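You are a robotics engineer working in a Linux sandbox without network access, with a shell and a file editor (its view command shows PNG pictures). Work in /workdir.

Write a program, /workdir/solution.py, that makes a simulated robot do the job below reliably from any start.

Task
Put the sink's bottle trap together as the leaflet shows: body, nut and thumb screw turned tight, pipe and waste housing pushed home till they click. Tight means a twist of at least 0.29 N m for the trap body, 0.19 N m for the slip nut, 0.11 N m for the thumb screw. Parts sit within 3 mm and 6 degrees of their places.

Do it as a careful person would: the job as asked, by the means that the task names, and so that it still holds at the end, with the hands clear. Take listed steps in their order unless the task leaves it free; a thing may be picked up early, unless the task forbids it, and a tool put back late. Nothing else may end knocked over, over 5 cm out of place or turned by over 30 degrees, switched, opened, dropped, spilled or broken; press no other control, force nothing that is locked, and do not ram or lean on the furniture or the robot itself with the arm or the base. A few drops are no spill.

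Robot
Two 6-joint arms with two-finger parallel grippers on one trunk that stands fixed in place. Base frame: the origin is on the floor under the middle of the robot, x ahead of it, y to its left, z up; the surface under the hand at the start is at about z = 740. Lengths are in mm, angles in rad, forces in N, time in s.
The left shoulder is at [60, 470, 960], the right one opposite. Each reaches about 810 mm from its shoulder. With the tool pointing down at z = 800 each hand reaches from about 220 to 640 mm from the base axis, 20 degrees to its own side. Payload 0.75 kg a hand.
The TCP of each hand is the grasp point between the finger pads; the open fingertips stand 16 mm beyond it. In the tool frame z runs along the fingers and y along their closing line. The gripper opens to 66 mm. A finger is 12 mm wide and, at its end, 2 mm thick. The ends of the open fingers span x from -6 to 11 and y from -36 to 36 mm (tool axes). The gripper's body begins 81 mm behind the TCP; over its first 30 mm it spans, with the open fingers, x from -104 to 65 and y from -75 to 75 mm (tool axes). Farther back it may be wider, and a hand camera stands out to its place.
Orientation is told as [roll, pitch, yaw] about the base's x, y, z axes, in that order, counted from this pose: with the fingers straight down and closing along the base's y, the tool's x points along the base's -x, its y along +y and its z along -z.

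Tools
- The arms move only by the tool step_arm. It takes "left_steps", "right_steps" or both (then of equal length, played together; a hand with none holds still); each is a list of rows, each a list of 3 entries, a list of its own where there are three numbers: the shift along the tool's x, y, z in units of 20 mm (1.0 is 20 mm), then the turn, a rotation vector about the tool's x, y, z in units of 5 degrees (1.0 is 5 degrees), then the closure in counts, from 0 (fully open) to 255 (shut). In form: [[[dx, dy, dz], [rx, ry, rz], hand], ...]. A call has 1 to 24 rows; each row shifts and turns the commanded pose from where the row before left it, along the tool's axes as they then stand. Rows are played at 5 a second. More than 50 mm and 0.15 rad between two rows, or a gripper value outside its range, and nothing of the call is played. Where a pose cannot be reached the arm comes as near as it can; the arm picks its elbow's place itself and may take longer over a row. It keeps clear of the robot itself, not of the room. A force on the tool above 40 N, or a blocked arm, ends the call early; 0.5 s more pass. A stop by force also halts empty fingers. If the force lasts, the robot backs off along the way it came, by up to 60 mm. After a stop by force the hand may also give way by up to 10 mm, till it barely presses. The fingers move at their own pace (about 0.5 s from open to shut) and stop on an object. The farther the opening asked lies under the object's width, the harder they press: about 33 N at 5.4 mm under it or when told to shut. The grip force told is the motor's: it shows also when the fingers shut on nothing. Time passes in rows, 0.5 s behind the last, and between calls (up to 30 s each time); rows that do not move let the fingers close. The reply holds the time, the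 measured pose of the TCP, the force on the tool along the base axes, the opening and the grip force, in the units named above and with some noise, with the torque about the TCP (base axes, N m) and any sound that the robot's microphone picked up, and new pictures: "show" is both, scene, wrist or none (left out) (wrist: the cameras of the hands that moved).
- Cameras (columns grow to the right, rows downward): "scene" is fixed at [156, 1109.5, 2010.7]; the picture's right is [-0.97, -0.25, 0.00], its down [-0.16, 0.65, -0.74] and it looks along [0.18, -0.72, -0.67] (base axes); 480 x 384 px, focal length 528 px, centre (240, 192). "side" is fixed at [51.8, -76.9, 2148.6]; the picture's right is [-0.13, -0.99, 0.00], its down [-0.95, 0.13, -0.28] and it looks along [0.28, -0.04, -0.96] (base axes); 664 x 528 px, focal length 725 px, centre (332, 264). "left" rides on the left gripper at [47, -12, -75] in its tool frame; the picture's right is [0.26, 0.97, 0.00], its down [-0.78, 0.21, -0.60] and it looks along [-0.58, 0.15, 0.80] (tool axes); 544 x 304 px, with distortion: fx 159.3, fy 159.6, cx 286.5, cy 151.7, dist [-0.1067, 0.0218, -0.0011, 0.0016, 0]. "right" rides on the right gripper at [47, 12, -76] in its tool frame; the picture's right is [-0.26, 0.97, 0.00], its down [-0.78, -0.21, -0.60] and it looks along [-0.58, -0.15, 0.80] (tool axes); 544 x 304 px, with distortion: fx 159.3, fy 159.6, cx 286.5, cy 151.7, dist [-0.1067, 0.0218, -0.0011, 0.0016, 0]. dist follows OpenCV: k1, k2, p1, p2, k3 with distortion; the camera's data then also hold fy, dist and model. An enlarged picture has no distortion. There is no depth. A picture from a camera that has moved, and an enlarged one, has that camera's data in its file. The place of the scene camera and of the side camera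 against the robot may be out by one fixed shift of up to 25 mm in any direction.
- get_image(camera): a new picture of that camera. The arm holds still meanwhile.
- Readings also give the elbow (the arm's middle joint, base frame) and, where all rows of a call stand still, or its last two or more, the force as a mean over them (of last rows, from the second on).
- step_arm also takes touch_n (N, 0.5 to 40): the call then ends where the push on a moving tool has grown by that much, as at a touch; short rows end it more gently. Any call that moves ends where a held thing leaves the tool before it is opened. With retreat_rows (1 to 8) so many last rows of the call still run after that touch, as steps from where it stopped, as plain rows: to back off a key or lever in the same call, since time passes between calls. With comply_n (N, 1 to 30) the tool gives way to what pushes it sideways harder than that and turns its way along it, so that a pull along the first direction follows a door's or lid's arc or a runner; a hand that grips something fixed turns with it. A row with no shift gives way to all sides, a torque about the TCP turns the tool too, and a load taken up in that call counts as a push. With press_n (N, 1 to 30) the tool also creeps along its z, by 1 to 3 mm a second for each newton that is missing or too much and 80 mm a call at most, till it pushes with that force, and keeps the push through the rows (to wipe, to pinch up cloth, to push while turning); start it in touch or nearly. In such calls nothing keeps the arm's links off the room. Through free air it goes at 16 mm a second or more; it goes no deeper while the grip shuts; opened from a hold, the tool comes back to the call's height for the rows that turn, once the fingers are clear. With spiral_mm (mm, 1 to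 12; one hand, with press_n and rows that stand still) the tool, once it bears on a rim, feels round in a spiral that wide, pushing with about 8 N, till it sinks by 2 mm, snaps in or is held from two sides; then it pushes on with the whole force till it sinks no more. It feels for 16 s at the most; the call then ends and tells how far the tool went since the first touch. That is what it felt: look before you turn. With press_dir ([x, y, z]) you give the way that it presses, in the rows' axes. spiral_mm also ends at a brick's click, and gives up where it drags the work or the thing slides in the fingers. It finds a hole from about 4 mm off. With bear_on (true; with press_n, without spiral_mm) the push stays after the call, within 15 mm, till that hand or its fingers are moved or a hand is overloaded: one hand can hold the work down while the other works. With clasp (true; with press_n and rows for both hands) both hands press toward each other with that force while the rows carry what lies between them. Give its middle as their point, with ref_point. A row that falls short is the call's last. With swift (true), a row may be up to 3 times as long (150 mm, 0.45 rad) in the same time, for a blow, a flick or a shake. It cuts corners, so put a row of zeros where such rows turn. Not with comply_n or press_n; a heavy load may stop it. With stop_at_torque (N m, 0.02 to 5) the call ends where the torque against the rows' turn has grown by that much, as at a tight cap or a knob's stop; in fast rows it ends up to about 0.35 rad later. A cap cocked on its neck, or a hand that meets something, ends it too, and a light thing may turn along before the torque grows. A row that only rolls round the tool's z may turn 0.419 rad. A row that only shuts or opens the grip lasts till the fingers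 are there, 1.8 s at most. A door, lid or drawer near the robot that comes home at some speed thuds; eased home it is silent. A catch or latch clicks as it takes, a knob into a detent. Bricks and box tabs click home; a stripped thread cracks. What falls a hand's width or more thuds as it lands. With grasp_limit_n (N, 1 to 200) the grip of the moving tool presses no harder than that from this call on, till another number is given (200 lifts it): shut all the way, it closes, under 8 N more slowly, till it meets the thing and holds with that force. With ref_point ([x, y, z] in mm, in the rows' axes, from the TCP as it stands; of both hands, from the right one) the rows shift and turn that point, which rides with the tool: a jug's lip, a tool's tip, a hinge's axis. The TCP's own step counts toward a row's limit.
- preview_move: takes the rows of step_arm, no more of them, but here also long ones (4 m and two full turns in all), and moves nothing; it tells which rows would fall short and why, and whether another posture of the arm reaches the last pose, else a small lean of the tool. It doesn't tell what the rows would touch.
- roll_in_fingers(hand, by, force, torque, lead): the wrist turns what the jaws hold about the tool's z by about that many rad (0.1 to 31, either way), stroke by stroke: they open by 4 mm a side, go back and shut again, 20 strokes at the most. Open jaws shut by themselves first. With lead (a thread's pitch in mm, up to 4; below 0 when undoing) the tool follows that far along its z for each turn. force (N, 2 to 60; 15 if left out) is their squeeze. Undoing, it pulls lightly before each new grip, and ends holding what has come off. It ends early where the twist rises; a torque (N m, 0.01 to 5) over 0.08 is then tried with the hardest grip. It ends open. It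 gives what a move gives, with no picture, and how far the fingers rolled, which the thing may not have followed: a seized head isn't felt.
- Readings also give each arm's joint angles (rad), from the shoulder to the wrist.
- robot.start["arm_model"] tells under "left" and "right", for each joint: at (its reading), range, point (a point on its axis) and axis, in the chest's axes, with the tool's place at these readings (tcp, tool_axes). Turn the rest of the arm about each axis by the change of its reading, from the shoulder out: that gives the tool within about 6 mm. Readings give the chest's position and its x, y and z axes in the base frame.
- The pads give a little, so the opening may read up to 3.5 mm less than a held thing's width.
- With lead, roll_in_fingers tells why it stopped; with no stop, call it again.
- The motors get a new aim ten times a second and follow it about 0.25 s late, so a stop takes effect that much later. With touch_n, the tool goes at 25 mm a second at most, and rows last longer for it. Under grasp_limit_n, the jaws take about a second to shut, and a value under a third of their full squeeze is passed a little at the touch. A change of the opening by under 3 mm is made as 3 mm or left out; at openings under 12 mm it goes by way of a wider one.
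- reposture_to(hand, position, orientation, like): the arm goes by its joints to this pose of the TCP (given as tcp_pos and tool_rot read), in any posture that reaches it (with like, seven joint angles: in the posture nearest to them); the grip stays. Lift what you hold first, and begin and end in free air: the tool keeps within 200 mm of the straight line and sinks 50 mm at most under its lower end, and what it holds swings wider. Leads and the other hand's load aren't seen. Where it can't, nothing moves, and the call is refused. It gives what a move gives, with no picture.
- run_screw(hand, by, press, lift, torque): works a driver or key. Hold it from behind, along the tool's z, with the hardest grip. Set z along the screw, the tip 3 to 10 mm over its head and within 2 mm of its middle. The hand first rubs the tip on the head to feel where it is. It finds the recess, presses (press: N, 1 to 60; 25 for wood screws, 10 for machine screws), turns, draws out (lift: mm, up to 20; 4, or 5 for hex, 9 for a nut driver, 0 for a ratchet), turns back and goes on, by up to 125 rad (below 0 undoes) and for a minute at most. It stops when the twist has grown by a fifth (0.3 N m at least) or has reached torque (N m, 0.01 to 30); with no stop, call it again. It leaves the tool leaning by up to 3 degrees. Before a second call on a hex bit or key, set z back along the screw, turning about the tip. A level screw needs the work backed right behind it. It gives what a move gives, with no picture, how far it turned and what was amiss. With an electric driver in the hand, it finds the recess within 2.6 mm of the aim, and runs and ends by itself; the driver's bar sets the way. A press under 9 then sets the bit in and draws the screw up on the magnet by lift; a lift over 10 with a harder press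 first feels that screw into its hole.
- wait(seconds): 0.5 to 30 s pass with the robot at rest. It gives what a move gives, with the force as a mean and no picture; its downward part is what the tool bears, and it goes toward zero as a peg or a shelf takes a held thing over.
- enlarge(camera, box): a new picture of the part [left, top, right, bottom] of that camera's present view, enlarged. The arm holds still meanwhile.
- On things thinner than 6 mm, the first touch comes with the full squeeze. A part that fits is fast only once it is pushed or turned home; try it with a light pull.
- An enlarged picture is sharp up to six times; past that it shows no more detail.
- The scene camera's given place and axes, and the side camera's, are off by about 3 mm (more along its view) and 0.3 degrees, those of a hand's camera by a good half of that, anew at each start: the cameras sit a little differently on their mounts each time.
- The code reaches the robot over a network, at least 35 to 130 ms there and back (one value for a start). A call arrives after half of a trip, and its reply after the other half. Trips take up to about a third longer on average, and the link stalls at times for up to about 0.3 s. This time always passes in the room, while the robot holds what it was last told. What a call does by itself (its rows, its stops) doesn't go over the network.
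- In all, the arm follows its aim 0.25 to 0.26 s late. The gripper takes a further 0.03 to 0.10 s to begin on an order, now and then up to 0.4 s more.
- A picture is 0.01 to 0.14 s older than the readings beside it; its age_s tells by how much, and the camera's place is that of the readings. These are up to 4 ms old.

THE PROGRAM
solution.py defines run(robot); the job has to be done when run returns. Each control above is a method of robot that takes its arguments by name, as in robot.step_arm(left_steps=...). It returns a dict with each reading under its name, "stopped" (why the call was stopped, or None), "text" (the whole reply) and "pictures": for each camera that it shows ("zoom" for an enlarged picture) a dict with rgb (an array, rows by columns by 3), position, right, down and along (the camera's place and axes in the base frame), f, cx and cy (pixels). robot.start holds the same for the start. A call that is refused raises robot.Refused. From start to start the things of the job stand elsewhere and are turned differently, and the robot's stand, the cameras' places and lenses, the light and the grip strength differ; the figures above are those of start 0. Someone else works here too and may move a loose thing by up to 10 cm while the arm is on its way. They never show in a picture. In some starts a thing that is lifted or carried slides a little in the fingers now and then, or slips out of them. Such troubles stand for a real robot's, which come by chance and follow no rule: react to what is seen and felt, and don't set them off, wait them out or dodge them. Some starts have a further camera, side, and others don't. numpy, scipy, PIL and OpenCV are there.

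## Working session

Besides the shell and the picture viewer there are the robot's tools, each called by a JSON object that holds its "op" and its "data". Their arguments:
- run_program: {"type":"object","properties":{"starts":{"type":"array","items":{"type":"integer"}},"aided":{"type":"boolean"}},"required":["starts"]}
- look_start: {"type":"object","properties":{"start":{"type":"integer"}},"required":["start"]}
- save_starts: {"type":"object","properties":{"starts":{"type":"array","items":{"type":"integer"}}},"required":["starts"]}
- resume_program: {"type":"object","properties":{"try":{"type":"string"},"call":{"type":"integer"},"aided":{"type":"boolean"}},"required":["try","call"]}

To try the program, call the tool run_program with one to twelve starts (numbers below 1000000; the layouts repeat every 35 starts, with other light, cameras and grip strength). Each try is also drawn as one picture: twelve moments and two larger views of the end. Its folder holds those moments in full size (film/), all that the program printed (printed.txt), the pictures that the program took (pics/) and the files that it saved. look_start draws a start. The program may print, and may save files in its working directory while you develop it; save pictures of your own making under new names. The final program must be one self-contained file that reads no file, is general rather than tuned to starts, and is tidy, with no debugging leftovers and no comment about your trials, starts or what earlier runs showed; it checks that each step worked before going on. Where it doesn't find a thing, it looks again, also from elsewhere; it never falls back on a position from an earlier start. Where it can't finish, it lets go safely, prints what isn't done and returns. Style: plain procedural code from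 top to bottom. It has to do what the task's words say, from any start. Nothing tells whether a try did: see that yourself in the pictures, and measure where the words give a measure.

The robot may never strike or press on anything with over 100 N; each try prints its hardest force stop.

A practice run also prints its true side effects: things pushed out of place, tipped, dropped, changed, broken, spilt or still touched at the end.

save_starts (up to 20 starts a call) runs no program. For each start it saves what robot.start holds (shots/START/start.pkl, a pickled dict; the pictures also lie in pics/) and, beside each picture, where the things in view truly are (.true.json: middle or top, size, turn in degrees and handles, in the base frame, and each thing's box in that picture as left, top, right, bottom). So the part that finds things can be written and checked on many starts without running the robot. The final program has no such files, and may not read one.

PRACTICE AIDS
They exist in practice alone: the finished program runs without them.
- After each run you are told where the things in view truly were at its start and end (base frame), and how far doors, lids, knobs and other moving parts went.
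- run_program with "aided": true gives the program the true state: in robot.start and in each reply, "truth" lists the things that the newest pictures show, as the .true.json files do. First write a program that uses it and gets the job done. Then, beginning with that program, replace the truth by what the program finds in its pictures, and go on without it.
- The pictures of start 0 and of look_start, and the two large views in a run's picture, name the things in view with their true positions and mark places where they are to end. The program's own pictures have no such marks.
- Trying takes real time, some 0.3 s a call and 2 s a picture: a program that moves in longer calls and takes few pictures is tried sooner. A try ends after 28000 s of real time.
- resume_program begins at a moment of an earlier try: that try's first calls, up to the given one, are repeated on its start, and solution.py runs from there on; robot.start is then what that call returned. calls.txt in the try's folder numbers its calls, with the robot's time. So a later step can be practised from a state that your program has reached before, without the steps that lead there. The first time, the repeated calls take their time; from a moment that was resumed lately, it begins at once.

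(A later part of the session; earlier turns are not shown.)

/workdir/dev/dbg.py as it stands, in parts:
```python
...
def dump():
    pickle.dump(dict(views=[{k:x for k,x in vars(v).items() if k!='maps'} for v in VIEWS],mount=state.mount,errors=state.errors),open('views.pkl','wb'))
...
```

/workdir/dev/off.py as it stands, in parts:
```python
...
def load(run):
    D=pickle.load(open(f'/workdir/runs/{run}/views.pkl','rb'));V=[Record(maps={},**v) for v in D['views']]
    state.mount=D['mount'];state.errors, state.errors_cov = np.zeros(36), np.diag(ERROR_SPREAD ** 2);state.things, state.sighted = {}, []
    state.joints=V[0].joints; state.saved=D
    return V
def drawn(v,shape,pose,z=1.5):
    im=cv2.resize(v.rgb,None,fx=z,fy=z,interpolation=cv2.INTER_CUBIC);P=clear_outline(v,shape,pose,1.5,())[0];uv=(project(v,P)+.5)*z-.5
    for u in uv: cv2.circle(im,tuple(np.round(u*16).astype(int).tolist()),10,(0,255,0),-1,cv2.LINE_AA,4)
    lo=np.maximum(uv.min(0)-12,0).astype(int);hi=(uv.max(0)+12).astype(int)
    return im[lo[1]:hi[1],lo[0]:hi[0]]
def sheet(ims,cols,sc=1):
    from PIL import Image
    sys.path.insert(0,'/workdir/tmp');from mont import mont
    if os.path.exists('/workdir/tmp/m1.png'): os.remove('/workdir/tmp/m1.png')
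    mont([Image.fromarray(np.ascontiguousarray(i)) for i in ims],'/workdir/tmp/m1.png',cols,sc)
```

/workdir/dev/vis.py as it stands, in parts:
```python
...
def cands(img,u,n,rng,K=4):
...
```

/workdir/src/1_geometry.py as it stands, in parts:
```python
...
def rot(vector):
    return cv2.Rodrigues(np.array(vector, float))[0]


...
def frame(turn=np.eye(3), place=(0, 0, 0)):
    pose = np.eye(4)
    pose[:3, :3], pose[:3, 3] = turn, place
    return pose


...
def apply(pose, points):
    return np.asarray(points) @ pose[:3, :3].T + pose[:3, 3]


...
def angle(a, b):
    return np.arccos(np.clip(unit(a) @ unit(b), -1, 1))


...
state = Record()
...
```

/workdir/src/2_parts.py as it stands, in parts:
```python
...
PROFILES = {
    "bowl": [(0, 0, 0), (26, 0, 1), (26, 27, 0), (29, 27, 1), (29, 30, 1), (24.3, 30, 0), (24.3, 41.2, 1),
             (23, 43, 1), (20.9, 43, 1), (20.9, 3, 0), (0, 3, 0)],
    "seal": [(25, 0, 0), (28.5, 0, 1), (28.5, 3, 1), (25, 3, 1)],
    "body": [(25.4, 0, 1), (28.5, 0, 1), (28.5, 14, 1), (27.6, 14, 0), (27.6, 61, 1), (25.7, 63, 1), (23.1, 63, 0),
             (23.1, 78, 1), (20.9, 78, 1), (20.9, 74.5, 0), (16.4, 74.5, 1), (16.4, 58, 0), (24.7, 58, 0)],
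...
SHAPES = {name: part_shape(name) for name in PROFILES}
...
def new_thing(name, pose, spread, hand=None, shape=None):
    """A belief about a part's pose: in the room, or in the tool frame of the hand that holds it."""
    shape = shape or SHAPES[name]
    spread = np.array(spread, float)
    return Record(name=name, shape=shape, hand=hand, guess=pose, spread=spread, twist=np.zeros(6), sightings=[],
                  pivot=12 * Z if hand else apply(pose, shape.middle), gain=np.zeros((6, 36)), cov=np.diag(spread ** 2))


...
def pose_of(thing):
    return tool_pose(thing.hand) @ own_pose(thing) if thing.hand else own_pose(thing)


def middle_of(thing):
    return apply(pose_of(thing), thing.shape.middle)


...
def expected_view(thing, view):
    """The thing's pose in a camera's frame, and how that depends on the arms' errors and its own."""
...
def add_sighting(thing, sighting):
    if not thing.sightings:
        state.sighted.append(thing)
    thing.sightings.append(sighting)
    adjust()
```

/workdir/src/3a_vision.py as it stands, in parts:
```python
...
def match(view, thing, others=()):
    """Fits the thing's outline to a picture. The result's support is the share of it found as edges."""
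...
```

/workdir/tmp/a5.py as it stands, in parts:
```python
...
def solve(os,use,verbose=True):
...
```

```bash
cd /workdir && cat src/4_motion.py src/5_looking.py dev/dbg.py dev/e1.py dev/off.py; cat tmp/c1.py tmp/sv.py tmp/tr.py
```

```text
# ---------------------------------------------------------------- moving

OPEN = 66.0
PARKED = {hand: np.array([.1 * SIDE[hand], -.45, 1.8, 0, 1.79, 0]) for hand in HANDS}

# The gripper behind its fingers, as balls in the tool frame: x, y, z, radius.
GRIPPER_BALLS = np.array(
    [(x, y, z, 15) for x in (-10, 12) for y in (-62, -31, 0, 31, 62) for z in (-94, -112)]
    + [(-84, 0, -104, 27), (-50, 0, -120, 22), (47, 0, -82, 18), (0, 0, -140, 34), (0, 0, -172, 34), (0, 0, -200, 38)],
    float)


class Trouble(Exception):
    """A step did not go as planned."""


def arm_balls(hand, joints, width):
    """Centres and radii of balls that stand for the fingers, the gripper and the forearm."""
    tool, _, places = chain(hand, joints + state.errors[ERROR_SLOT[hand]][:6])
    fingers = np.vstack([np.vstack([c, (c[:4] + c[4:8]) / 2, (3 * c[:4] + c[4:8]) / 4]) for c in finger_corners(width)])
    centres = np.vstack([apply(tool, fingers), apply(tool, GRIPPER_BALLS[:, :3]), np.linspace(places[4], places[2], 7)[1:]])
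    return apply(foot_pose(hand), centres), np.r_[np.zeros(len(fingers)), GRIPPER_BALLS[:, 3], [42] * 6]


def held_by(hand):
    return next((thing for thing in state.things.values() if thing.hand == hand), None)


def distance_to(thing, points):
    """Distance from points to the cylinders that enclose the thing's pieces."""
    distances, local = [], apply(inv(pose_of(thing)), points)
    for profile, pose in thing.shape.pieces:
        p = apply(inv(pose), local)
        out = np.c_[norm(p[:, :2], axis=1) - profile[:, 0].max(),
                    np.maximum(p[:, 2] - profile[:, 1].max(), profile[:, 1].min() - p[:, 2])]
        distances.append(norm(np.maximum(out, 0), axis=1) + np.minimum(out.max(1), 0))
    return np.min(distances, 0)


def clearance(hand, joints, width=None, spare=(), at_work=False):
    """The least room between an arm with its load and the board, the leaflet, the things and the other arm.

    At work, the load is not counted and the fingers may come right down to the table."""
    centres, radii = arm_balls(hand, joints, state.width[hand] if width is None else width)
    load = held_by(hand)
    if load and not at_work:
        points = apply(tool_pose(hand, joints) @ own_pose(load), load.shape.hull)
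        centres, radii = np.vstack([centres, points]), np.r_[radii, np.zeros(len(points))]
    room = centres[:, 2] - np.where(at_work & (radii == 0), TABLE_TOP - 20, BOARD_TOP)
    beyond = centres[:, 0] - state.leaflet_x - .36 * (np.minimum(centres[:, 2], 1005) - TABLE_TOP)
    room = np.minimum(room, np.maximum.reduce([-beyond, centres[:, 2] - 1010, state.leaflet_y - centres[:, 1]]))
    for thing in state.things.values():
        if thing is not load and thing.name not in spare:
            if (norm(centres - middle_of(thing), axis=1) - radii).min() < thing.shape.size + 40:
                room = np.minimum(room, distance_to(thing, centres))
    if "arm" not in spare:
        others, sizes = arm_balls(OTHER[hand], state.joints[OTHER[hand]], state.width[OTHER[hand]])
        room = np.minimum(room, (norm(centres[:, None] - others, axis=2) - sizes).min(1) - 5)
    return min((room - radii).min(), 40)


def note(reply):
    """Keeps the readings of a reply; the tool's pose gives the joints their last digits."""
    for hand in HANDS:
        roll, pitch, yaw = reply[hand + "_tool_rot"]
        turn = rot(Z * yaw) @ rot(Y * pitch) @ rot(X * roll) @ pointing(0)
        joints = np.array(reply[hand + "_joint angles"])[[0, 1, 3, 4, 5, 6]]
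        joints[[0, 3, 5]] *= -SIDE[hand]
        state.joints[hand] = joints_near(hand, joints, frame(turn, reply[hand + "_tcp_pos"]), 1)
        state.width[hand] = reply[hand + "_gripper_width"]
    state.reply = reply


def play(hand, aims, **options):
    """Sends the arm's aim through these poses (as the motors read them). Tells whether it got through."""
    closure = int(round(255 * (1 - state.opening[hand] / OPEN)))
    rows = []
    for aim in aims:
        step = inv(state.aim[hand]) @ aim
        rows.append([np.round(step[:3, 3] / 20, 6).tolist(), np.round(np.degrees(rotvec(step)) / 5, 6).tolist(), closure])
        state.aim[hand] = aim
    for first in range(0, len(rows), 24):
        note(state.robot.step_arm(**{hand + "_steps": rows[first:first + 24]}, **options))
        if state.reply["stopped"]:
            state.aim[hand] = read_pose(hand, state.joints[hand])
            return False
    return True


def pause(hand, rows=1):
    play(hand, [state.aim[hand]] * rows)


def joint_path(hand, corners, stride):
    """Joint readings along straight legs in joint space, easing in and out, each step a legal row."""
    dense = np.vstack([corners[:1]] + [np.linspace(a, b, 13)[1:] for a, b in zip(corners, corners[1:])])
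    poses = [read_pose(hand, joints) for joints in dense]
    steps = [max(norm(a[:3, 3] - b[:3, 3]) / stride, norm(rotvec(inv(a) @ b)) / .125, np.abs(turn).max() / .2, 1e-6)
             for a, b, turn in zip(poses, poses[1:], np.diff(dense, axis=0))]
    gone = np.r_[0, np.cumsum(steps)]
    count = int(gone[-1] + 2.2)
    pace = np.minimum(1, .45 * np.minimum(np.arange(count) + 1, count - np.arange(count)))
    stops = np.cumsum(pace) / pace.sum() * gone[-1]
    return np.array([np.interp(stops, gone, column) for column in dense.T]).T


def raised(hand, joints, lift):
    """Joints with the tool this much higher, drawn in toward the shoulder if the reach asks for it."""
    pose = tool_pose(hand, joints)
    for back in (0, .3, .7, 1.2):
        higher = joints_for(hand, shift(lift * (Z - back * heading(joints[0]))) @ pose)
        if higher is not None and np.abs(higher - joints).max() < 1:
            return higher
    return joints - [0, lift / 500, 0, 0, 0, 0]


def find_path(hand, goal, spare=()):
    start = state.joints[hand]
    ends = [(tool_pose(hand, joints)[:3, 3], clearance(hand, joints, spare=spare)) for joints in (start, goal)]
    routes = [[start, raised(hand, start, a), raised(hand, goal, b), goal]
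              for a, b in ((0, 0), (40, 0), (0, 40), (40, 40), (110, 30), (30, 110), (110, 110), (230, 40), (40, 230),
                           (230, 230))]
    routes += [[start, raised(hand, start, lift), PARKED[hand], raised(hand, goal, lift), goal] for lift in (60, 200)]
    for route in routes:
        for joints in joint_path(hand, route, 15):
            place = tool_pose(hand, joints)[:3, 3]
            needed = min([22] + [room - 3 + .2 * norm(place - end) for end, room in ends])
            if clearance(hand, joints, spare=spare) < needed:
                break
        else:
            return joint_path(hand, route, 20 if held_by(hand) else 36)
    return None


def travel(hand, goal):
    """Takes an arm to these joints through free air, moving the other one aside if it is in the way."""
    path = find_path(hand, goal) if clearance(hand, goal) >= min(20, clearance(hand, goal, spare=["arm"])) else None
    if path is None and np.abs(state.joints[OTHER[hand]] - PARKED[OTHER[hand]]).max() > .2 and goal is not PARKED[hand]:
        travel(OTHER[hand], PARKED[OTHER[hand]])
        path = find_path(hand, goal)
    if path is None:
        raise Trouble(f"the {hand} arm has no free way")
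    aims = [read_pose(hand, joints) for joints in path]
    if not play(hand, [read_pose(hand, state.joints[hand])] + aims + aims[-1:]):
        raise Trouble(f"the {hand} arm was stopped: {state.reply['stopped']}")


def park(hand):
    if np.abs(state.joints[hand] - PARKED[hand]).max() > .2:
        travel(hand, PARKED[hand])


def slide(hand, vector, stride=8.0, **options):
    """Shifts the arm's aim along a straight line without turning it."""
    count = int(norm(vector) / stride) + 1
    return play(hand, [shift(vector * (k + 1) / count) @ state.aim[hand] for k in range(count)], **options)


def start_up(robot):
    state.robot, state.joints, state.width = robot, {}, {}
    note(robot.start)
    state.lens = robot.start["pictures"]
    state.aim = {hand: read_pose(hand, state.joints[hand]) for hand in HANDS}
    state.mount = {hand: inv(state.aim[hand]) @ picture_pose(state.lens[hand]) for hand in HANDS}
    state.opening = {hand: OPEN for hand in HANDS}
    state.errors, state.errors_cov = np.zeros(36), np.diag(ERROR_SPREAD ** 2)
    state.things, state.sighted = {}, []
    state.leaflet_x, state.leaflet_y = 570, -1000


# ---------------------------------------------------------------- looking

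def viewing_pose(hand, target, distance, yaw, tilt, spin, inward=.15):
    """The tool pose from which its camera sees the target past the fingers, looking along yaw and tilt."""
    camera = camera_mount(hand)[:3, 3]
    sight = unit(Z - inward * unit(camera * [1, 1, 0]))
    turn = pointing(yaw, tilt, spin) @ rot(unit(np.cross(sight, Z)) * angle(sight, Z))
    return frame(turn, target - turn @ (camera + distance * sight))


def overview(hand, place):
    """A picture from high above of about 450 by 230 mm of the table round a place."""
    target = np.r_[place[:2], BOARD_TOP]
    for tilt in np.arange(0, .8, .1):
        yaw = bearing(hand, target)
        joints = joints_for(hand, viewing_pose(hand, target, 400, yaw, tilt, yaw + .26 * SIDE[hand], .06))
        if joints is not None and clearance(hand, joints, spare=["arm"]) > 30:
            travel(hand, joints)
            return snapshot(hand, [170, 0, 404, 131])
    return None


# ======== dev only
import pickle, time, os, traceback
np.set_printoptions(linewidth=200, suppress=True, precision=2)
TRUE_NAMES={'trap bowl':'bowl','bowl seal':'seal','pipe washer':'washer','waste gasket':'gasket','slip nut':'nut','inlet pipe':'pipe','waste housing':'housing','waste strainer':'strainer','thumb screw':'screw','trap body':'body','trap board':'board','trap leaflet':'leaflet'}
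VIEWS=[]; TRUTH={}; CALLS=[0]
def say(*a):
    with open('o.txt','a') as f: print(*a,file=f)
class Spy:
    def __init__(s,robot): s.r=robot; s.start=robot.start; s.Refused=robot.Refused; s.eat(robot.start)
    def eat(s,r):
        for t in r.get('truth') or []: TRUTH[TRUE_NAMES.get(t['name'],t['name'])]=t
    def __getattr__(s,n):
        def f(**k):
            CALLS[0]+=1
            r=getattr(s.r,n)(**k); s.eat(r)
            if n not in('enlarge','get_image'):
                x=[l for l in r['text'].split('\n') if not l.startswith(('right_','chest','left_','time','truth')) and 'joints allow' not in l]
                if x or r['stopped']: say('   !!',CALLS[0],n,r['stopped'],x)
                h=k.get('hand') or ('left' if 'left_steps' in k else 'right')
                with open('moves.txt','a') as g: print(CALLS[0],r['time'],n[:4],h[0],len(k.get(h+'_steps',[])),'p',tool_pose(h,_peek(r,h))[:3,3].round(1),'F',r[h+'_force'],'M',r[h+'_moment'],'w',r[h+'_gripper_width'],r[h+'_grip_force'],'q6',r[h+'_joint angles'][6],{a:b for a,b in k.items() if 'steps' not in a} or '',r['stopped'] or '',x or '',file=g)
            return r
        return f
def _peek(r,h):
    q=np.array(r[h+'_joint angles'])[[0,1,3,4,5,6]];q[[0,3,5]]*=-SIDE[h];return q
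_snapshot=snapshot
def snapshot(hand,box):
    v=_snapshot(hand,box); v.truth=dict(TRUTH); v.call=CALLS[0]; v.tag=''; VIEWS.append(v); return v
def dump():
    pickle.dump(dict(views=[{k:x for k,x in vars(v).items() if k!='maps'} for v in VIEWS],mount=state.mount,errors=state.errors),open('views.pkl','wb'))
def outside(P,rad,cam=None):
    cam=cam or ('side' if 'side' in state.lens else 'scene');c=state.lens[cam];d=apply(inv(picture_pose(c)),P)
    u=c['f']*d[:2]/d[2]+[c['cx'],c['cy']];r=c['f']*rad/d[2]
    return state.robot.enlarge(camera=cam,box=[int(max(x,0)) for x in np.r_[u-r,u+r]])
def tr(n):
    t=TRUTH[n];return f"{n} {t['centre']} yaw {t['yaw']} tilt {t['tilt']} z {t['foot_top_z']}"
def run(robot):
    start_up(Spy(robot)); rs=np.random.RandomState(0)
    try:
        for h in HANDS: park(h)
        state.robot.get_image(camera='scene')
        for h,ys in(('left',(300,40)),('right',(-170,-430))):
            for y,x in [(ys[0],x) for x in(320,460,600)]+[(ys[1],x) for x in(600,460,320)]:
                v=overview(h,np.array([x,y]))
                if v: v.tag='survey'
                else: say('no view',x,y)
            park(h)
        b=TRUTH['board']['centre'];state.leaflet_x=b[0]+190;state.leaflet_y=b[1]-80
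        TRUTH['block']=dict(centre=[b[0],b[1]-320,760])
        for h in HANDS:
            for n in PROFILES:
                c=np.array(TRUTH[n]['centre'])
                if n!='bowl' and reach(h,c)>reach(OTHER[h],c): continue
                for k,(dy,tilt,spin) in enumerate([(0,.35,0),(.6,.75,1.3),(-.6,.75,-1.3),(0,.15,2.6),(1.2,1.,0)][:5 if n=='bowl' else 3]):
                    for t in range(30):
                        q=joints_for(h,viewing_pose(h,c,175,bearing(h,c)+dy+rs.randn()*t*.02,tilt+rs.randn()*t*.015,spin+rs.randn()*t*.03))
                        if q is not None and clearance(h,q)>30 and min(x[2]-r for x,r in zip(*arm_balls(h,q,66)))>825: break
                    else: say('none',n,k);continue
                    global BOARD_TOP
                    BOARD_TOP=812
                    try: travel(h,q)
                    except Trouble as e: say(e);continue
                    finally: BOARD_TOP=752.
                    snapshot(h,box_around(h,c+(SHAPES[n].size+14)*np.vstack([np.eye(3),-np.eye(3)]))).tag=n
            park(h)
    finally: dump()
import glob,sys,os
for f in sorted(glob.glob('/workdir/src/[1-9]*.py'))+['/workdir/dev/dbg.py']: exec(compile(open(f).read(),f,'exec'))
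def load(run):
    D=pickle.load(open(f'/workdir/runs/{run}/views.pkl','rb'));V=[Record(maps={},**v) for v in D['views']]
    state.mount=D['mount'];state.errors, state.errors_cov = np.zeros(36), np.diag(ERROR_SPREAD ** 2);state.things, state.sighted = {}, []
    state.joints=V[0].joints; state.saved=D
    return V
def drawn(v,shape,pose,z=1.5):
    im=cv2.resize(v.rgb,None,fx=z,fy=z,interpolation=cv2.INTER_CUBIC);P=clear_outline(v,shape,pose,1.5,())[0];uv=(project(v,P)+.5)*z-.5
    for u in uv: cv2.circle(im,tuple(np.round(u*16).astype(int).tolist()),10,(0,255,0),-1,cv2.LINE_AA,4)
    lo=np.maximum(uv.min(0)-12,0).astype(int);hi=(uv.max(0)+12).astype(int)
    return im[lo[1]:hi[1],lo[0]:hi[0]]
def sheet(ims,cols,sc=1):
    from PIL import Image
    sys.path.insert(0,'/workdir/tmp');from mont import mont
    if os.path.exists('/workdir/tmp/m1.png'): os.remove('/workdir/tmp/m1.png')
    mont([Image.fromarray(np.ascontiguousarray(i)) for i in ims],'/workdir/tmp/m1.png',cols,sc)
exec(open('/workdir/dev/off.py').read())
for run in sys.argv[1:]:
    V=load(run);T=V[-1].truth;C=[];t0=time.time()
    state.wood={h:wood_tint([v for v in V if v.tag=='survey' and v.hand==h]) for h in HANDS}
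    for v in V:
        if v.tag=='survey':
            C+=candidates(v,{n:(SHAPES[n],RESTS[n][:1],BOARD_TOP+10*(n in RINGS)) for n in PROFILES});v.maps={}
    print(run,state.wood,time.time()-t0)
    for n in PROFILES:
        cs=sorted([c for c in C if c.name==n],key=lambda c:-c.merit)
        for c in cs:
            m=apply(c.pose,SHAPES[n].middle);d,k=min((norm(m[:2]-T[k]['centre'][:2]),k) for k in PROFILES);c.at=k if d<42 else '-'
        f=lambda c:f'{c.at[:4]:4} {c.merit:.2f}'
        print(f'{n:8}',' | '.join(f(c) for c in [c for c in cs if c.at==n][:2]),' ## ',' | '.join(f(c) for c in [c for c in cs if c.at!=n][:2]),end='\n' if n in('seal','washer','pipe','gasket','screw','block') else '      ')
    for c in C: c.view=V.index(c.view) if 0 else c.view.call
    pickle.dump(C,open(f'/workdir/runs/{run}/cands.pkl','wb'))
import pickle,sys,re,os
from PIL import Image,ImageDraw
sys.path.insert(0,'/workdir/tmp')
from mont import mont
if os.path.exists('/workdir/tmp/m1.png'): os.remove('/workdir/tmp/m1.png')
V=pickle.load(open(sys.argv[1]+'/views.pkl','rb'))['views'];ims=[]
for i,v in enumerate(V):
    if re.search(sys.argv[2],f"#{v['call']} {v['tag']}"):
        im=Image.fromarray(v['rgb']);d=ImageDraw.Draw(im)
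        if len(sys.argv)<6:
            for u in v.get('dots',[]): d.point([tuple(x) for x in u],fill=(0,255,0))
        d.text((2,2),f"{v['call']} {v['hand'][0]} {v['tag']}",fill=(255,255,0));ims.append(im)
mont(ims,'/workdir/tmp/m1.png',int(sys.argv[3]),float(sys.argv[4]))
import json,glob,pickle
import numpy as np
names=['trap board','trap bowl','bowl seal','pipe washer','waste gasket','waste strainer','trap body','slip nut','inlet pipe','waste housing','thumb screw']
A={}
for i in range(20):
    T={}
    for f in glob.glob(f'shots/{i}/pics/*.true.json'):
        for t in json.load(open(f))['things']: T[t['name']]=t
    A[i]=T
for n in names:
    print(n, set(tuple(A[i][n]['size']) for i in A if n in A[i]))
    print('  '+' | '.join(f"{i}:{int(t['centre'][0])},{int(t['centre'][1])},{int(t['centre'][2])} y{t['yaw']:.0f} t{t['tilt']}" for i in A for t in [A[i].get(n)] if t))
print(set(n for i in A for n in A[i]))
for i in range(20):
    s=pickle.load(open(f'shots/{i}/start.pkl','rb'))
    print(i,s['left_tcp_pos'],s['right_tcp_pos'],s['chest position'],[ (k,np.round(p['position']).tolist(),p['f']) for k,p in s['pictures'].items() if k in('scene','side')], s['pictures']['left']['f'])
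```

View /workdir/start0/pics/000_side.png

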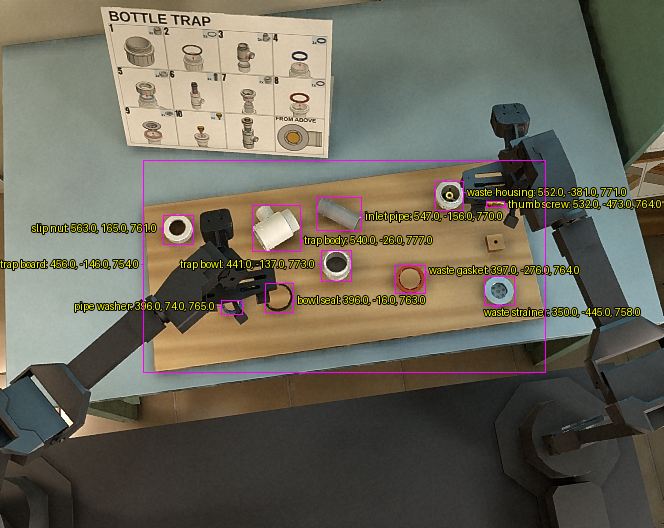

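View /workdir/start0/pics/000_scene.png

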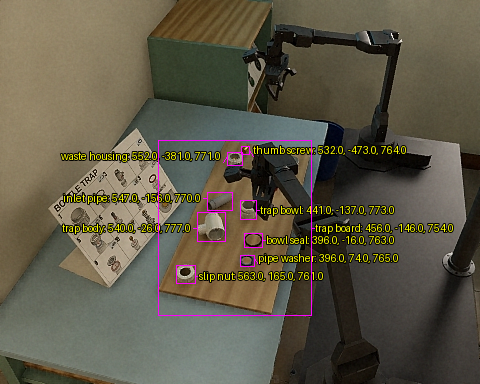

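```bash
cd /workdir && export OMP_NUM_THREADS=1 && ls runs/014_start4 && python - <<'E'
import pickle
D=pickle.load(open('runs/014_start4/views.pkl','rb'))
print([ (v['tag'],v['hand'][0],v['rgb'].shape) for v in D['views']])
T=D['views'][-1]['truth']
for k in T: print(k,T[k])
E
```

```text
calls.txt
cands.pkl
film
film.png
moves.txt
o.txt
pics
printed.txt
solution.py
views.pkl
[('survey', 'l', (307, 544, 3)), ('survey', 'l', (307, 544, 3)), ('survey', 'l', (307, 544, 3)), ('survey', 'l', (307, 544, 3)), ('survey', 'l', (307, 544, 3)), ('survey', 'l', (307, 544, 3)), ('survey', 'r', (307, 544, 3)), ('survey', 'r', (307, 544, 3)), ('survey', 'r', (307, 544, 3)), ('survey', 'r', (307, 544, 3)), ('survey', 'r', (307, 544, 3)), ('survey', 'r', (307, 544, 3)), ('bowl', 'l', (307, 544, 3)), ('bowl', 'l', (307, 544, 3)), ('bowl', 'l', (307, 544, 3)), ('bowl', 'l', (307, 544, 3)), ('bowl', 'l', (307, 544, 3)), ('seal', 'l', (307, 544, 3)), ('seal', 'l', (307, 544, 3)), ('seal', 'l', (307, 544, 3)), ('washer', 'l', (307, 544, 3)), ('washer', 'l', (307, 544, 3)), ('washer', 'l', (307, 544, 3)), ('nut', 'l', (307, 544, 3)), ('nut', 'l', (307, 544, 3)), ('nut', 'l', (307, 544, 3)), ('bowl', 'r', (307, 544, 3)), ('bowl', 'r', (307, 544, 3)), ('bowl', 'r', (307, 544, 3)), ('bowl', 'r', (307, 544, 3)), ('bowl', 'r', (307, 544, 3)), ('body', 'r', (307, 544, 3)), ('body', 'r', (307, 544, 3)), ('body', 'r', (307, 544, 3)), ('pipe', 'r', (307, 544, 3)), ('pipe', 'r', (307, 544, 3)), ('pipe', 'r', (307, 544, 3)), ('housing', 'r', (307, 544, 3)), ('housing', 'r', (307, 544, 3)), ('housing', 'r', (307, 544, 3)), ('gasket', 'r', (307, 544, 3)), ('gasket', 'r', (307, 544, 3)), ('gasket', 'r', (307, 544, 3)), ('strainer', 'r', (307, 544, 3)), ('strainer', 'r', (307, 544, 3)), ('screw', 'r', (307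, 544, 3)), ('screw', 'r', (307, 544, 3)), ('block', 'r', (307, 544, 3)), ('block', 'r', (307, 544, 3)), ('block', 'r', (307, 544, 3))]
bowl {'name': 'trap bowl', 'centre': [388.0, -85.0, 773.0], 'size': [58.0, 58.0, 43.0], 'yaw': 127.0, 'tilt': 0, 'foot_top_z': [752.0, 795.0]}
seal {'name': 'bowl seal', 'centre': [383.0, 30.0, 763.0], 'size': [57.0, 57.0, 3.0], 'yaw': -91.0, 'tilt': 0, 'foot_top_z': [762.0, 765.0]}
washer {'name': 'pipe washer', 'centre': [384.0, 120.0, 765.0], 'size': [41.0, 41.0, 6.0], 'yaw': -91.0, 'tilt': 0, 'foot_top_z': [762.0, 768.0]}
gasket {'name': 'waste gasket', 'centre': [381.0, -230.0, 764.0], 'size': [57.0, 57.0, 4.0], 'yaw': -91.0, 'tilt': 0, 'foot_top_z': [762.0, 766.0]}
strainer {'name': 'waste strainer', 'centre': [391.0, -487.0, 755.0], 'size': [58.0, 58.0, 12.0], 'yaw': 168.0, 'tilt': 39, 'foot_top_z': [728.0, 782.0]}
body {'name': 'trap body', 'centre': [522.0, -4.0, 777.0], 'size': [80.0, 57.0, 78.0], 'yaw': -162.0, 'tilt': 91, 'foot_top_z': [741.0, 814.0]}
nut {'name': 'slip nut', 'centre': [421.0, 197.0, 761.0], 'size': [55.0, 55.0, 19.0], 'yaw': 7.0, 'tilt': 0, 'foot_top_z': [752.0, 771.0]}
pipe {'name': 'inlet pipe', 'centre': [527.0, -155.0, 770.0], 'size': [38.0, 38.0, 85.0], 'yaw': 135.0, 'tilt': 87, 'foot_top_z': [744.0, 796.0]}
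housing {'name': 'waste housing', 'centre': [545.0, -349.0, 771.0], 'size': [57.0, 57.0, 39.0], 'yaw': -13.0, 'tilt': 0, 'foot_top_z': [752.0, 791.0]}
screw {'name': 'thumb screw', 'centre': [460.0, -445.0, 764.0], 'size': [24.0, 24.0, 37.0], 'yaw': 166.0, 'tilt': 90, 'foot_top_z': [749.0, 780.0]}
board {'name': 'trap board', 'centre': [442.0, -101.0, 754.0], 'size': [760.0, 340.0, 28.0], 'yaw': -91.0, 'tilt': 0, 'foot_top_z': [740.0, 768.0]}
leaflet {'name': 'trap leaflet', 'centre': [766.0, 60.0, 873.0], 'size': [420.0, 193.0, 265.0], 'yaw': -89.0, 'tilt': 0, 'foot_top_z': [740.0, 1005.0]}
block {'centre': [442.0, -421.0, 760]}
```

```bash
cd /workdir && cat tmp/mont.py; cat tmp/c2.py; ls runs/*/cands.pkl
```

```text
import sys
from PIL import Image, ImageDraw
def mont(files,out,cols,scale=1.0,label=True):
    ims=[Image.open(f).convert('RGB') if isinstance(f,str) else f for f in files]
    ims=[i.resize((int(i.width*scale),int(i.height*scale)),Image.LANCZOS) for i in ims]
    w=max(i.width for i in ims);h=max(i.height for i in ims)
    rows=(len(ims)+cols-1)//cols
    M=Image.new('RGB',(w*cols,h*rows))
    for k,i in enumerate(ims):
        M.paste(i,((k%cols)*w,(k//cols)*h))
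        if label and isinstance(files[k],str):
            ImageDraw.Draw(M).text(((k%cols)*w+2,(k//cols)*h+2),'/'.join(files[k].split('/')[-3:]).replace('/pics','').replace('.png',''),fill=(255,255,0))
    M.save(out)
if __name__=='__main__':
    mont(sys.argv[4:],sys.argv[1],int(sys.argv[2]),float(sys.argv[3]))
exec(open('/workdir/dev/off.py').read())
ims=[]
for run,n,at in [('014_start8','bowl','bowl'),('014_start8','block','-'),('013_start1','block','-'),('013_start1','screw','-'),('014_start4','strainer','strainer'),('014_start8','strainer','strainer')]:
    V=load(run);c=max([c for c in pickle.load(open(f'runs/{run}/cands.pkl','rb')) if c.name==n and c.at==at],key=lambda c:c.merit)
    v=[v for v in V if v.call==c.view][0];P=outline(SHAPES[n],expected_view(new_thing(n,c.pose,[1]*6),v)[0],3)[0];im=v.rgb.copy()
    for u in project(v,P): cv2.circle(im,tuple(np.round(u).astype(int).tolist()),0,(0,255,0))
    ims.append(im)
sheet(ims,3)
runs/013_start1/cands.pkl
runs/014_start12/cands.pkl
runs/014_start17/cands.pkl
runs/014_start4/cands.pkl
runs/014_start7/cands.pkl
runs/014_start8/cands.pkl
```

```bash
cd /workdir && export OMP_NUM_THREADS=1 && cat > tmp/c3.py <<'E'
exec(open('/workdir/dev/off.py').read())
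for run in sys.argv[1:]:
    V=load(run);T=V[-1].truth;C=pickle.load(open(f'/workdir/runs/{run}/cands.pkl','rb'));ims=[]
    for n in PROFILES:
        cs=[c for c in C if c.name==n and (c.at==n or n=='block')]
        if not cs: print('no cand',n);continue
        c=max(cs,key=lambda c:c.merit);v=[v for v in V if v.call==c.view][0]
        level=n in('bowl','seal','washer','gasket','block')
        th=new_thing(n,c.pose,[30,30,.5 if level else 8,.004 if level else .05,.004 if level else .05,.15])
        # condition on the survey picture
        _,ba,bo=expected_view(th,v);th.gain=np.linalg.solve(bo,ba);th.cov=np.diag([3,3,6,.03,.03,.12])**2
        e=state.errors;state.errors=np.zeros(36);s=match(v,th);state.errors=e
        state.things[n]=th;add_sighting(th,s)
    t0=time.time()
    for v in V:
        if v.tag in state.things:
            th=state.things[v.tag];s=match(v,th,[o for o in state.things.values() if o is not th])
            ok=s.support>.45
            if ok: add_sighting(th,s)
            print(f'{v.tag[:4]}/{v.hand[0]} s{s.support:.2f} h{s.share:.2f} x{s.surprise:.0f}',end=' | ')
            try: ims.append(drawn(v,th.shape,s.pose,1))
            except Exception: pass
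    print('\n',run,time.time()-t0)
    for n,th in state.things.items():
        P=pose_of(th);print(n,(middle_of(th)-T[n]['centre']).round(1),'tilt',np.degrees(angle(P[:3,2],Z)).round(1),T[n].get('tilt'),'misfit',[round(s.misfit) for s in th.sightings])
    print((state.errors*np.tile([1e3]*6+[1]*3+[1e3]*3+[1]*3+[1e3]*3,2)).reshape(2,18).round(1))
    print((np.sqrt(state.errors_cov.diagonal())*np.tile([1e3]*6+[1]*3+[1e3]*3+[1]*3+[1e3]*3,2)).reshape(2,18).round(1))
    sheet([cv2.resize(i,(170,170)) for i in ims],8)
E
python tmp/c3.py 014_start4
```

```text
bowl/l s0.79 h1.00 x3 | bowl/l s0.80 h1.00 x1 | bowl/l s0.79 h1.00 x1 | bowl/l s0.81 h1.00 x3 | bowl/l s0.80 h1.00 x0 | seal/l s0.79 h1.00 x2 | seal/l s0.79 h1.00 x3 | seal/l s0.83 h1.00 x4 | wash/l s0.85 h1.00 x7 | wash/l s0.83 h1.00 x3 | wash/l s0.84 h1.00 x1 | nut/l s0.75 h1.00 x1 | nut/l s0.77 h1.00 x8 | nut/l s0.70 h1.00 x3 | bowl/r s0.80 h0.97 x3 | bowl/r s0.80 h0.91 x2 | bowl/r s0.79 h0.87 x1 | bowl/r s0.83 h1.00 x1 | bowl/r s0.81 h0.95 x3 | body/r s0.74 h1.00 x3 | body/r s0.72 h1.00 x7 | body/r s0.71 h1.00 x8 | pipe/r s0.84 h0.95 x1 | pipe/r s0.83 h1.00 x3 | pipe/r s0.84 h0.82 x1 | hous/r s0.81 h1.00 x4 | hous/r s0.82 h1.00 x0 | hous/r s0.82 h0.82 x0 | gask/r s0.83 h1.00 x3 | gask/r s0.84 h1.00 x1 | gask/r s0.83 h1.00 x0 | stra/r s0.45 h0.96 x2 | stra/r s0.37 h1.00 x4 | scre/r s0.83 h1.00 x1 | scre/r s0.82 h1.00 x1 | bloc/r s0.84 h1.00 x7 | bloc/r s0.84 h1.00 x6 | bloc/r s0.79 h1.00 x6 | 
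 014_start4 4.293075799942017
bowl [ 1.7 -2.6  0.2] tilt 1.5 0 misfit [1, 2, 1, 2, 4, 3, 1, 2, 0, 1, 2]
seal [ 2.7 -3.1  0.4] tilt 1.1 0 misfit [6, 6, 4, 5]
body [13.2 -0.5  4.2] tilt 90.9 91 misfit [3, 15, 8, 16]
washer [ 3.2 -3.1  0.3] tilt 0.5 0 misfit [1, 3, 2, 4]
nut [ 3.5 -2.7  1. ] tilt 0.5 0 misfit [1, 10, 8, 1]
pipe [ 0.3 -3.3  1.5] tilt 86.4 87 misfit [5, 1, 4, 2]
housing [-0.9 -3.5  2.3] tilt 0.9 0 misfit [4, 1, 0, 0]
gasket [ 0.  -2.3 -0.2] tilt 0.7 0 misfit [1, 1, 2, 1]
strainer [ -3.5 -11.    4.3] tilt 1.8 39 misfit [2, 1]
screw [-2.  -2.5  0.5] tilt 89.8 90 misfit [2, 0, 1]
block [-14.9   7.6   0.5] tilt 0.8 None misfit [11, 20, 16, 20]
[[  0.3   4.9 -16.  -15.1  -0.6  -4.5  -0.3   0.5  -1.8  -3.1  -1.    0.1  -1.2  -1.5  -1.2   1.8  -1.6   1. ]
 [-13.4   1.4  -4.4  20.8  29.6  15.    1.2  -0.2  -4.4   6.2  -8.   -3.3   1.7   0.7  -2.3  -1.2   0.9  -0.1]]
[[10.4  5.9  1.9  0.3  1.4  7.7  2.9  2.8  1.7  4.5  4.4  9.   0.3  0.4  0.3  0.9  1.2  7.7]
 [11.   4.1  1.2  0.3  0.8  7.7  2.8  2.8  1.6  2.8  4.6  9.1  0.2  0.4  0.3  0.6  0.8  7.7]]
```

View /workdir/tmp/m1.png

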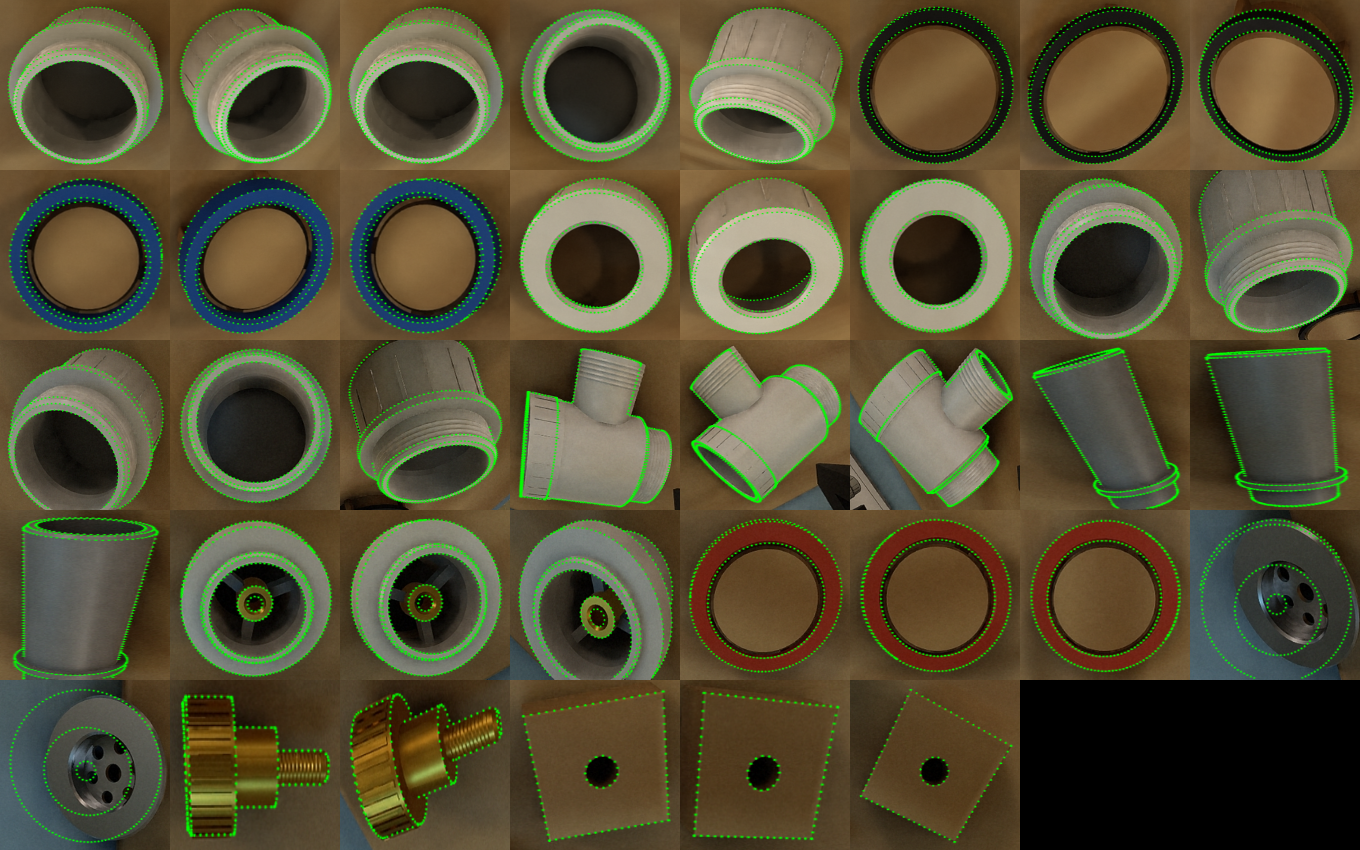

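```bash
cd /workdir && export OMP_NUM_THREADS=1 && cat > tmp/c4.py <<'E'
exec(open('/workdir/dev/off.py').read())
def solve(run,quiet=True):
    V=load(run);T=V[-1].truth;C=pickle.load(open(f'/workdir/runs/{run}/cands.pkl','rb'))
    for n in PROFILES:
        cs=[c for c in C if c.name==n and (c.at==n or n=='block')]
        if not cs or (n=='strainer' and T[n]['tilt']>3): continue
        c=max(cs,key=lambda c:c.merit);v=[v for v in V if v.call==c.view][0]
        level=n in('bowl','seal','washer','gasket','nut','housing');P=c.pose
        if level: P=frame(place=np.r_[apply(P,SHAPES[n].middle)[:2],752+10*(n in RINGS)])
        th=new_thing(n,P,[30,30,.3 if level else 8,.003 if level else .05,.003 if level else .05,.15])
        _,ba,bo=expected_view(th,v);th.gain=np.linalg.solve(bo,ba);th.cov=np.diag([3,3,6,.03,.03,.12])**2
        e=state.errors;state.errors=np.zeros(36);s=match(v,th);state.errors=e
        state.things[n]=th;add_sighting(th,s)
    out=[]
    for v in V:
        if v.tag in state.things:
            th=state.things[v.tag];s=match(v,th,[o for o in state.things.values() if o is not th])
            if s.support>.45: add_sighting(th,s);out.append((v,th))
            if s.support<.7 or s.surprise>12: print(f'{v.tag[:4]}/{v.hand[0]} s{s.support:.2f} h{s.share:.2f} x{s.surprise:.0f}',end=' | ')
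    print('\n',run)
    b=np.array(T['board']['centre']);R=rot(Z*np.radians(T['board']['yaw']+90))
    d=np.mean([middle_of(state.things[n])-T[n]['centre'] for n in('gasket','housing','screw')],0)
    if 'block' in state.things: th=state.things['block'];print('block rel',((middle_of(th)-d-b)@R).round(1),np.degrees(np.arctan2(*pose_of(th)[1::-1,0]))%90,T['board']['yaw'],[round(s.misfit) for s in th.sightings])
    print(' '.join(f"{n[:4]}{(middle_of(th)-T[n]['centre']).round(1)}{max(round(s.misfit) for s in th.sightings)}" for n,th in state.things.items()))
    return [(v,th.name,expected_view(th,v)[0]) for v,th in out]
if __name__=='__main__':
    O=[]
    for r in sys.argv[1:]: O+=solve(r)
    pickle.dump([(dict(rgb=v.rgb,f=v.f,centre=v.centre),n,P) for v,n,P in O],open('/workdir/tmp/obs3.pkl','wb'))
E
python tmp/c4.py 013_start1 014_start{4,7,8,12,17}
```

```text
Still running in the background as job /tmp/bash_jobs.1000/48f88cca38c4 (pid 2829).
```

```bash
cat /tmp/bash_jobs.1000/48f88cca38c4/stdout /tmp/bash_jobs.1000/48f88cca38c4/stderr; top -bn1 | head -15
```

```text
Still running in the background as job /tmp/bash_jobs.1000/5d1d28fa6851 (pid 2849).
```

```bash
cat /tmp/bash_jobs.1000/48f88cca38c4/stdout /tmp/bash_jobs.1000/48f88cca38c4/stderr; free -m; cat /sys/fs/cgroup/memory.max
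```

```text
bash: line 162:  2832 Killed                     python tmp/c4.py 013_start1 014_start{4,7,8,12,17}
               total        used        free      shared  buff/cache   available
Mem:            3984         274        3812          13          42        3709
Swap:              0           0           0
cat: /sys/fs/cgroup/memory.max: No such file or directory
```

```bash
cd /workdir && export OMP_NUM_THREADS=1 && cat >> dev/dbg.py <<'E'
_edge_maps=edge_maps;_kept=[]
def edge_maps(view,scale):
    if not any(v is view for v in _kept):
        _kept.append(view)
        if len(_kept)>2: _kept.pop(0).maps={}
    return _edge_maps(view,scale)
E
ulimit -v 3000000; timeout 400 python tmp/c4.py 013_start1 014_start{4,7,8,12,17}
```

```text
body/l s0.69 h0.96 x12 | body/l s0.70 h1.00 x8 | nut/l s0.66 h1.00 x2 | nut/l s0.70 h1.00 x1 | hous/r s0.68 h1.00 x1 | bloc/r s0.80 h1.00 x19 | 
 013_start1
block rel [ -10.4 -309.8    6.4] 0.13472810959313417 -90.0 [6, 14, 21, 19]
bowl[-4.6  1.9  0.6]3 seal[-5.4  1.   0.6]7 body[5.6 4.9 3. ]15 wash[-5.2  0.9  0. ]7 nut[-5.5  1.9  0.4]3 pipe[-4.7  1.9 -0.4]1 hous[-2.5  2.5  0.5]1 gask[-3.7  0.5 -0.1]2 stra[-2.1  0.5  0.4]2 scre[-1.6  1.8 -0.7]5 bloc[-13.   11.8   0.3]21
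bloc/r s0.84 h1.00 x23 | 
 014_start4
block rel [  -8.7 -309.8    6.8] 88.79872372368843 -91.0 [10, 22, 16, 18]
bowl[-0.2 -2.9  0.4]2 seal[ 0.8 -3.4  0.5]7 body[11.5 -1.1  2.6]17 wash[ 1.3 -3.4  0.1]3 nut[ 1.6 -3.1  0.5]11 pipe[-1.7 -3.8 -0.1]5 hous[-3.2 -4.   0.5]3 gask[-2.1 -2.6  0. ]1 scre[-4.5 -2.9 -0.2]3 bloc[-17.4   7.2   0.9]22
body/l s0.64 h1.00 x16 | body/l s0.57 h1.00 x6 | body/l s0.61 h0.76 x3 | nut/l s0.67 h1.00 x2 | nut/l s0.68 h0.91 x0 | bloc/r s0.83 h1.00 x15 | 
 014_start7
block rel [ -10.9 -310.2    6.8] 88.72631532905258 -91.0 [6, 14, 13, 10]
bowl[-1.3  0.1  0.7]10 seal[-1.2  0.4  0.2]12 body[9.1 3.1 2.9]20 wash[0.  0.4 0.1]12 nut[-0.  -0.3  0.5]2 pipe[-2.1 -0.7 -0.3]7 hous[-2.7 -0.   0.5]3 gask[-2.7  0.7 -0.1]16 stra[-3.9 -0.3  0.1]2 scre[-4.  -0.7  1.2]3 bloc[-19.5  10.    1.4]14
bowl/l s0.49 h1.00 x8 | bowl/l s0.62 h1.00 x1 | body/l s0.74 h1.00 x15 | bowl/r s0.67 h1.00 x15 | bowl/r s0.52 h1.00 x1 | bowl/r s0.43 h1.00 x16 | hous/r s0.69 h0.91 x0 | bloc/r s0.64 h1.00 x8 | bloc/r s0.68 h1.00 x10 | 
 014_start8
block rel [  -9.8 -309.8    5.8] 0.044417397087606045 -90.0 [16, 22, 18, 26]
bowl[-1.3  0.8  0.4]145 seal[-2.9  0.4  0.7]5 body[ 0.5 -8.4  2.3]14 wash[-3.   0.4  0.1]3 nut[-4.4  0.3  0.4]2 pipe[-0.6  2.7 -0.1]4 hous[ 1.2 -0.2  0.6]1 gask[-1.   0.2 -0.2]1 stra[1.3 2.2 0.7]2 scre[ 0.7 -0.1  0.1]3 bloc[-9.5 10.2 -0.1]26
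nut/l s0.63 h1.00 x2 | 
 014_start12
block rel [  -8.8 -309.6    7.5] 1.0713598926901642 -89.0 [16, 12, 13, 11]
bowl[ 4.4 -2.4  0.6]3 seal[ 4.5 -2.4  0.4]9 body[ -1.8 -12.9   2.6]1 wash[ 5.6 -2.8 -0. ]2 nut[ 5.4 -3.   0.5]3 pipe[ 4.  -3.  -0.4]10 hous[ 2.6 -3.   0.5]0 gask[ 3.9 -2.4 -0. ]2 stra[ 3.3 -2.1 -0.3]3 scre[ 2.9 -2.  -0. ]2 bloc[-0.2  7.8  1.6]16
body/l s0.70 h1.00 x2 | nut/l s0.66 h1.00 x1 | bloc/r s0.80 h1.00 x13 | 
 014_start17
block rel [  -8.6 -310.3    8.2] 89.22818808849972 -91.0 [11, 12, 16, 15]
bowl[ 2.5 -1.2  0.5]4 seal[ 2.9 -1.1  0.7]6 body[ -0.7 -11.5   2.4]5 wash[ 3.6 -1.3 -0.2]3 nut[ 3.4 -0.7  0.6]3 pipe[ 2.  -1.5 -0.5]1 hous[ 1.6 -0.9  0.6]2 gask[ 2.1 -1.  -0.2]4 stra[ 2.1 -0.5  0.3]3 scre[ 1.7 -1.1 -0.1]15 bloc[-12.2   8.9   2.3]16
```

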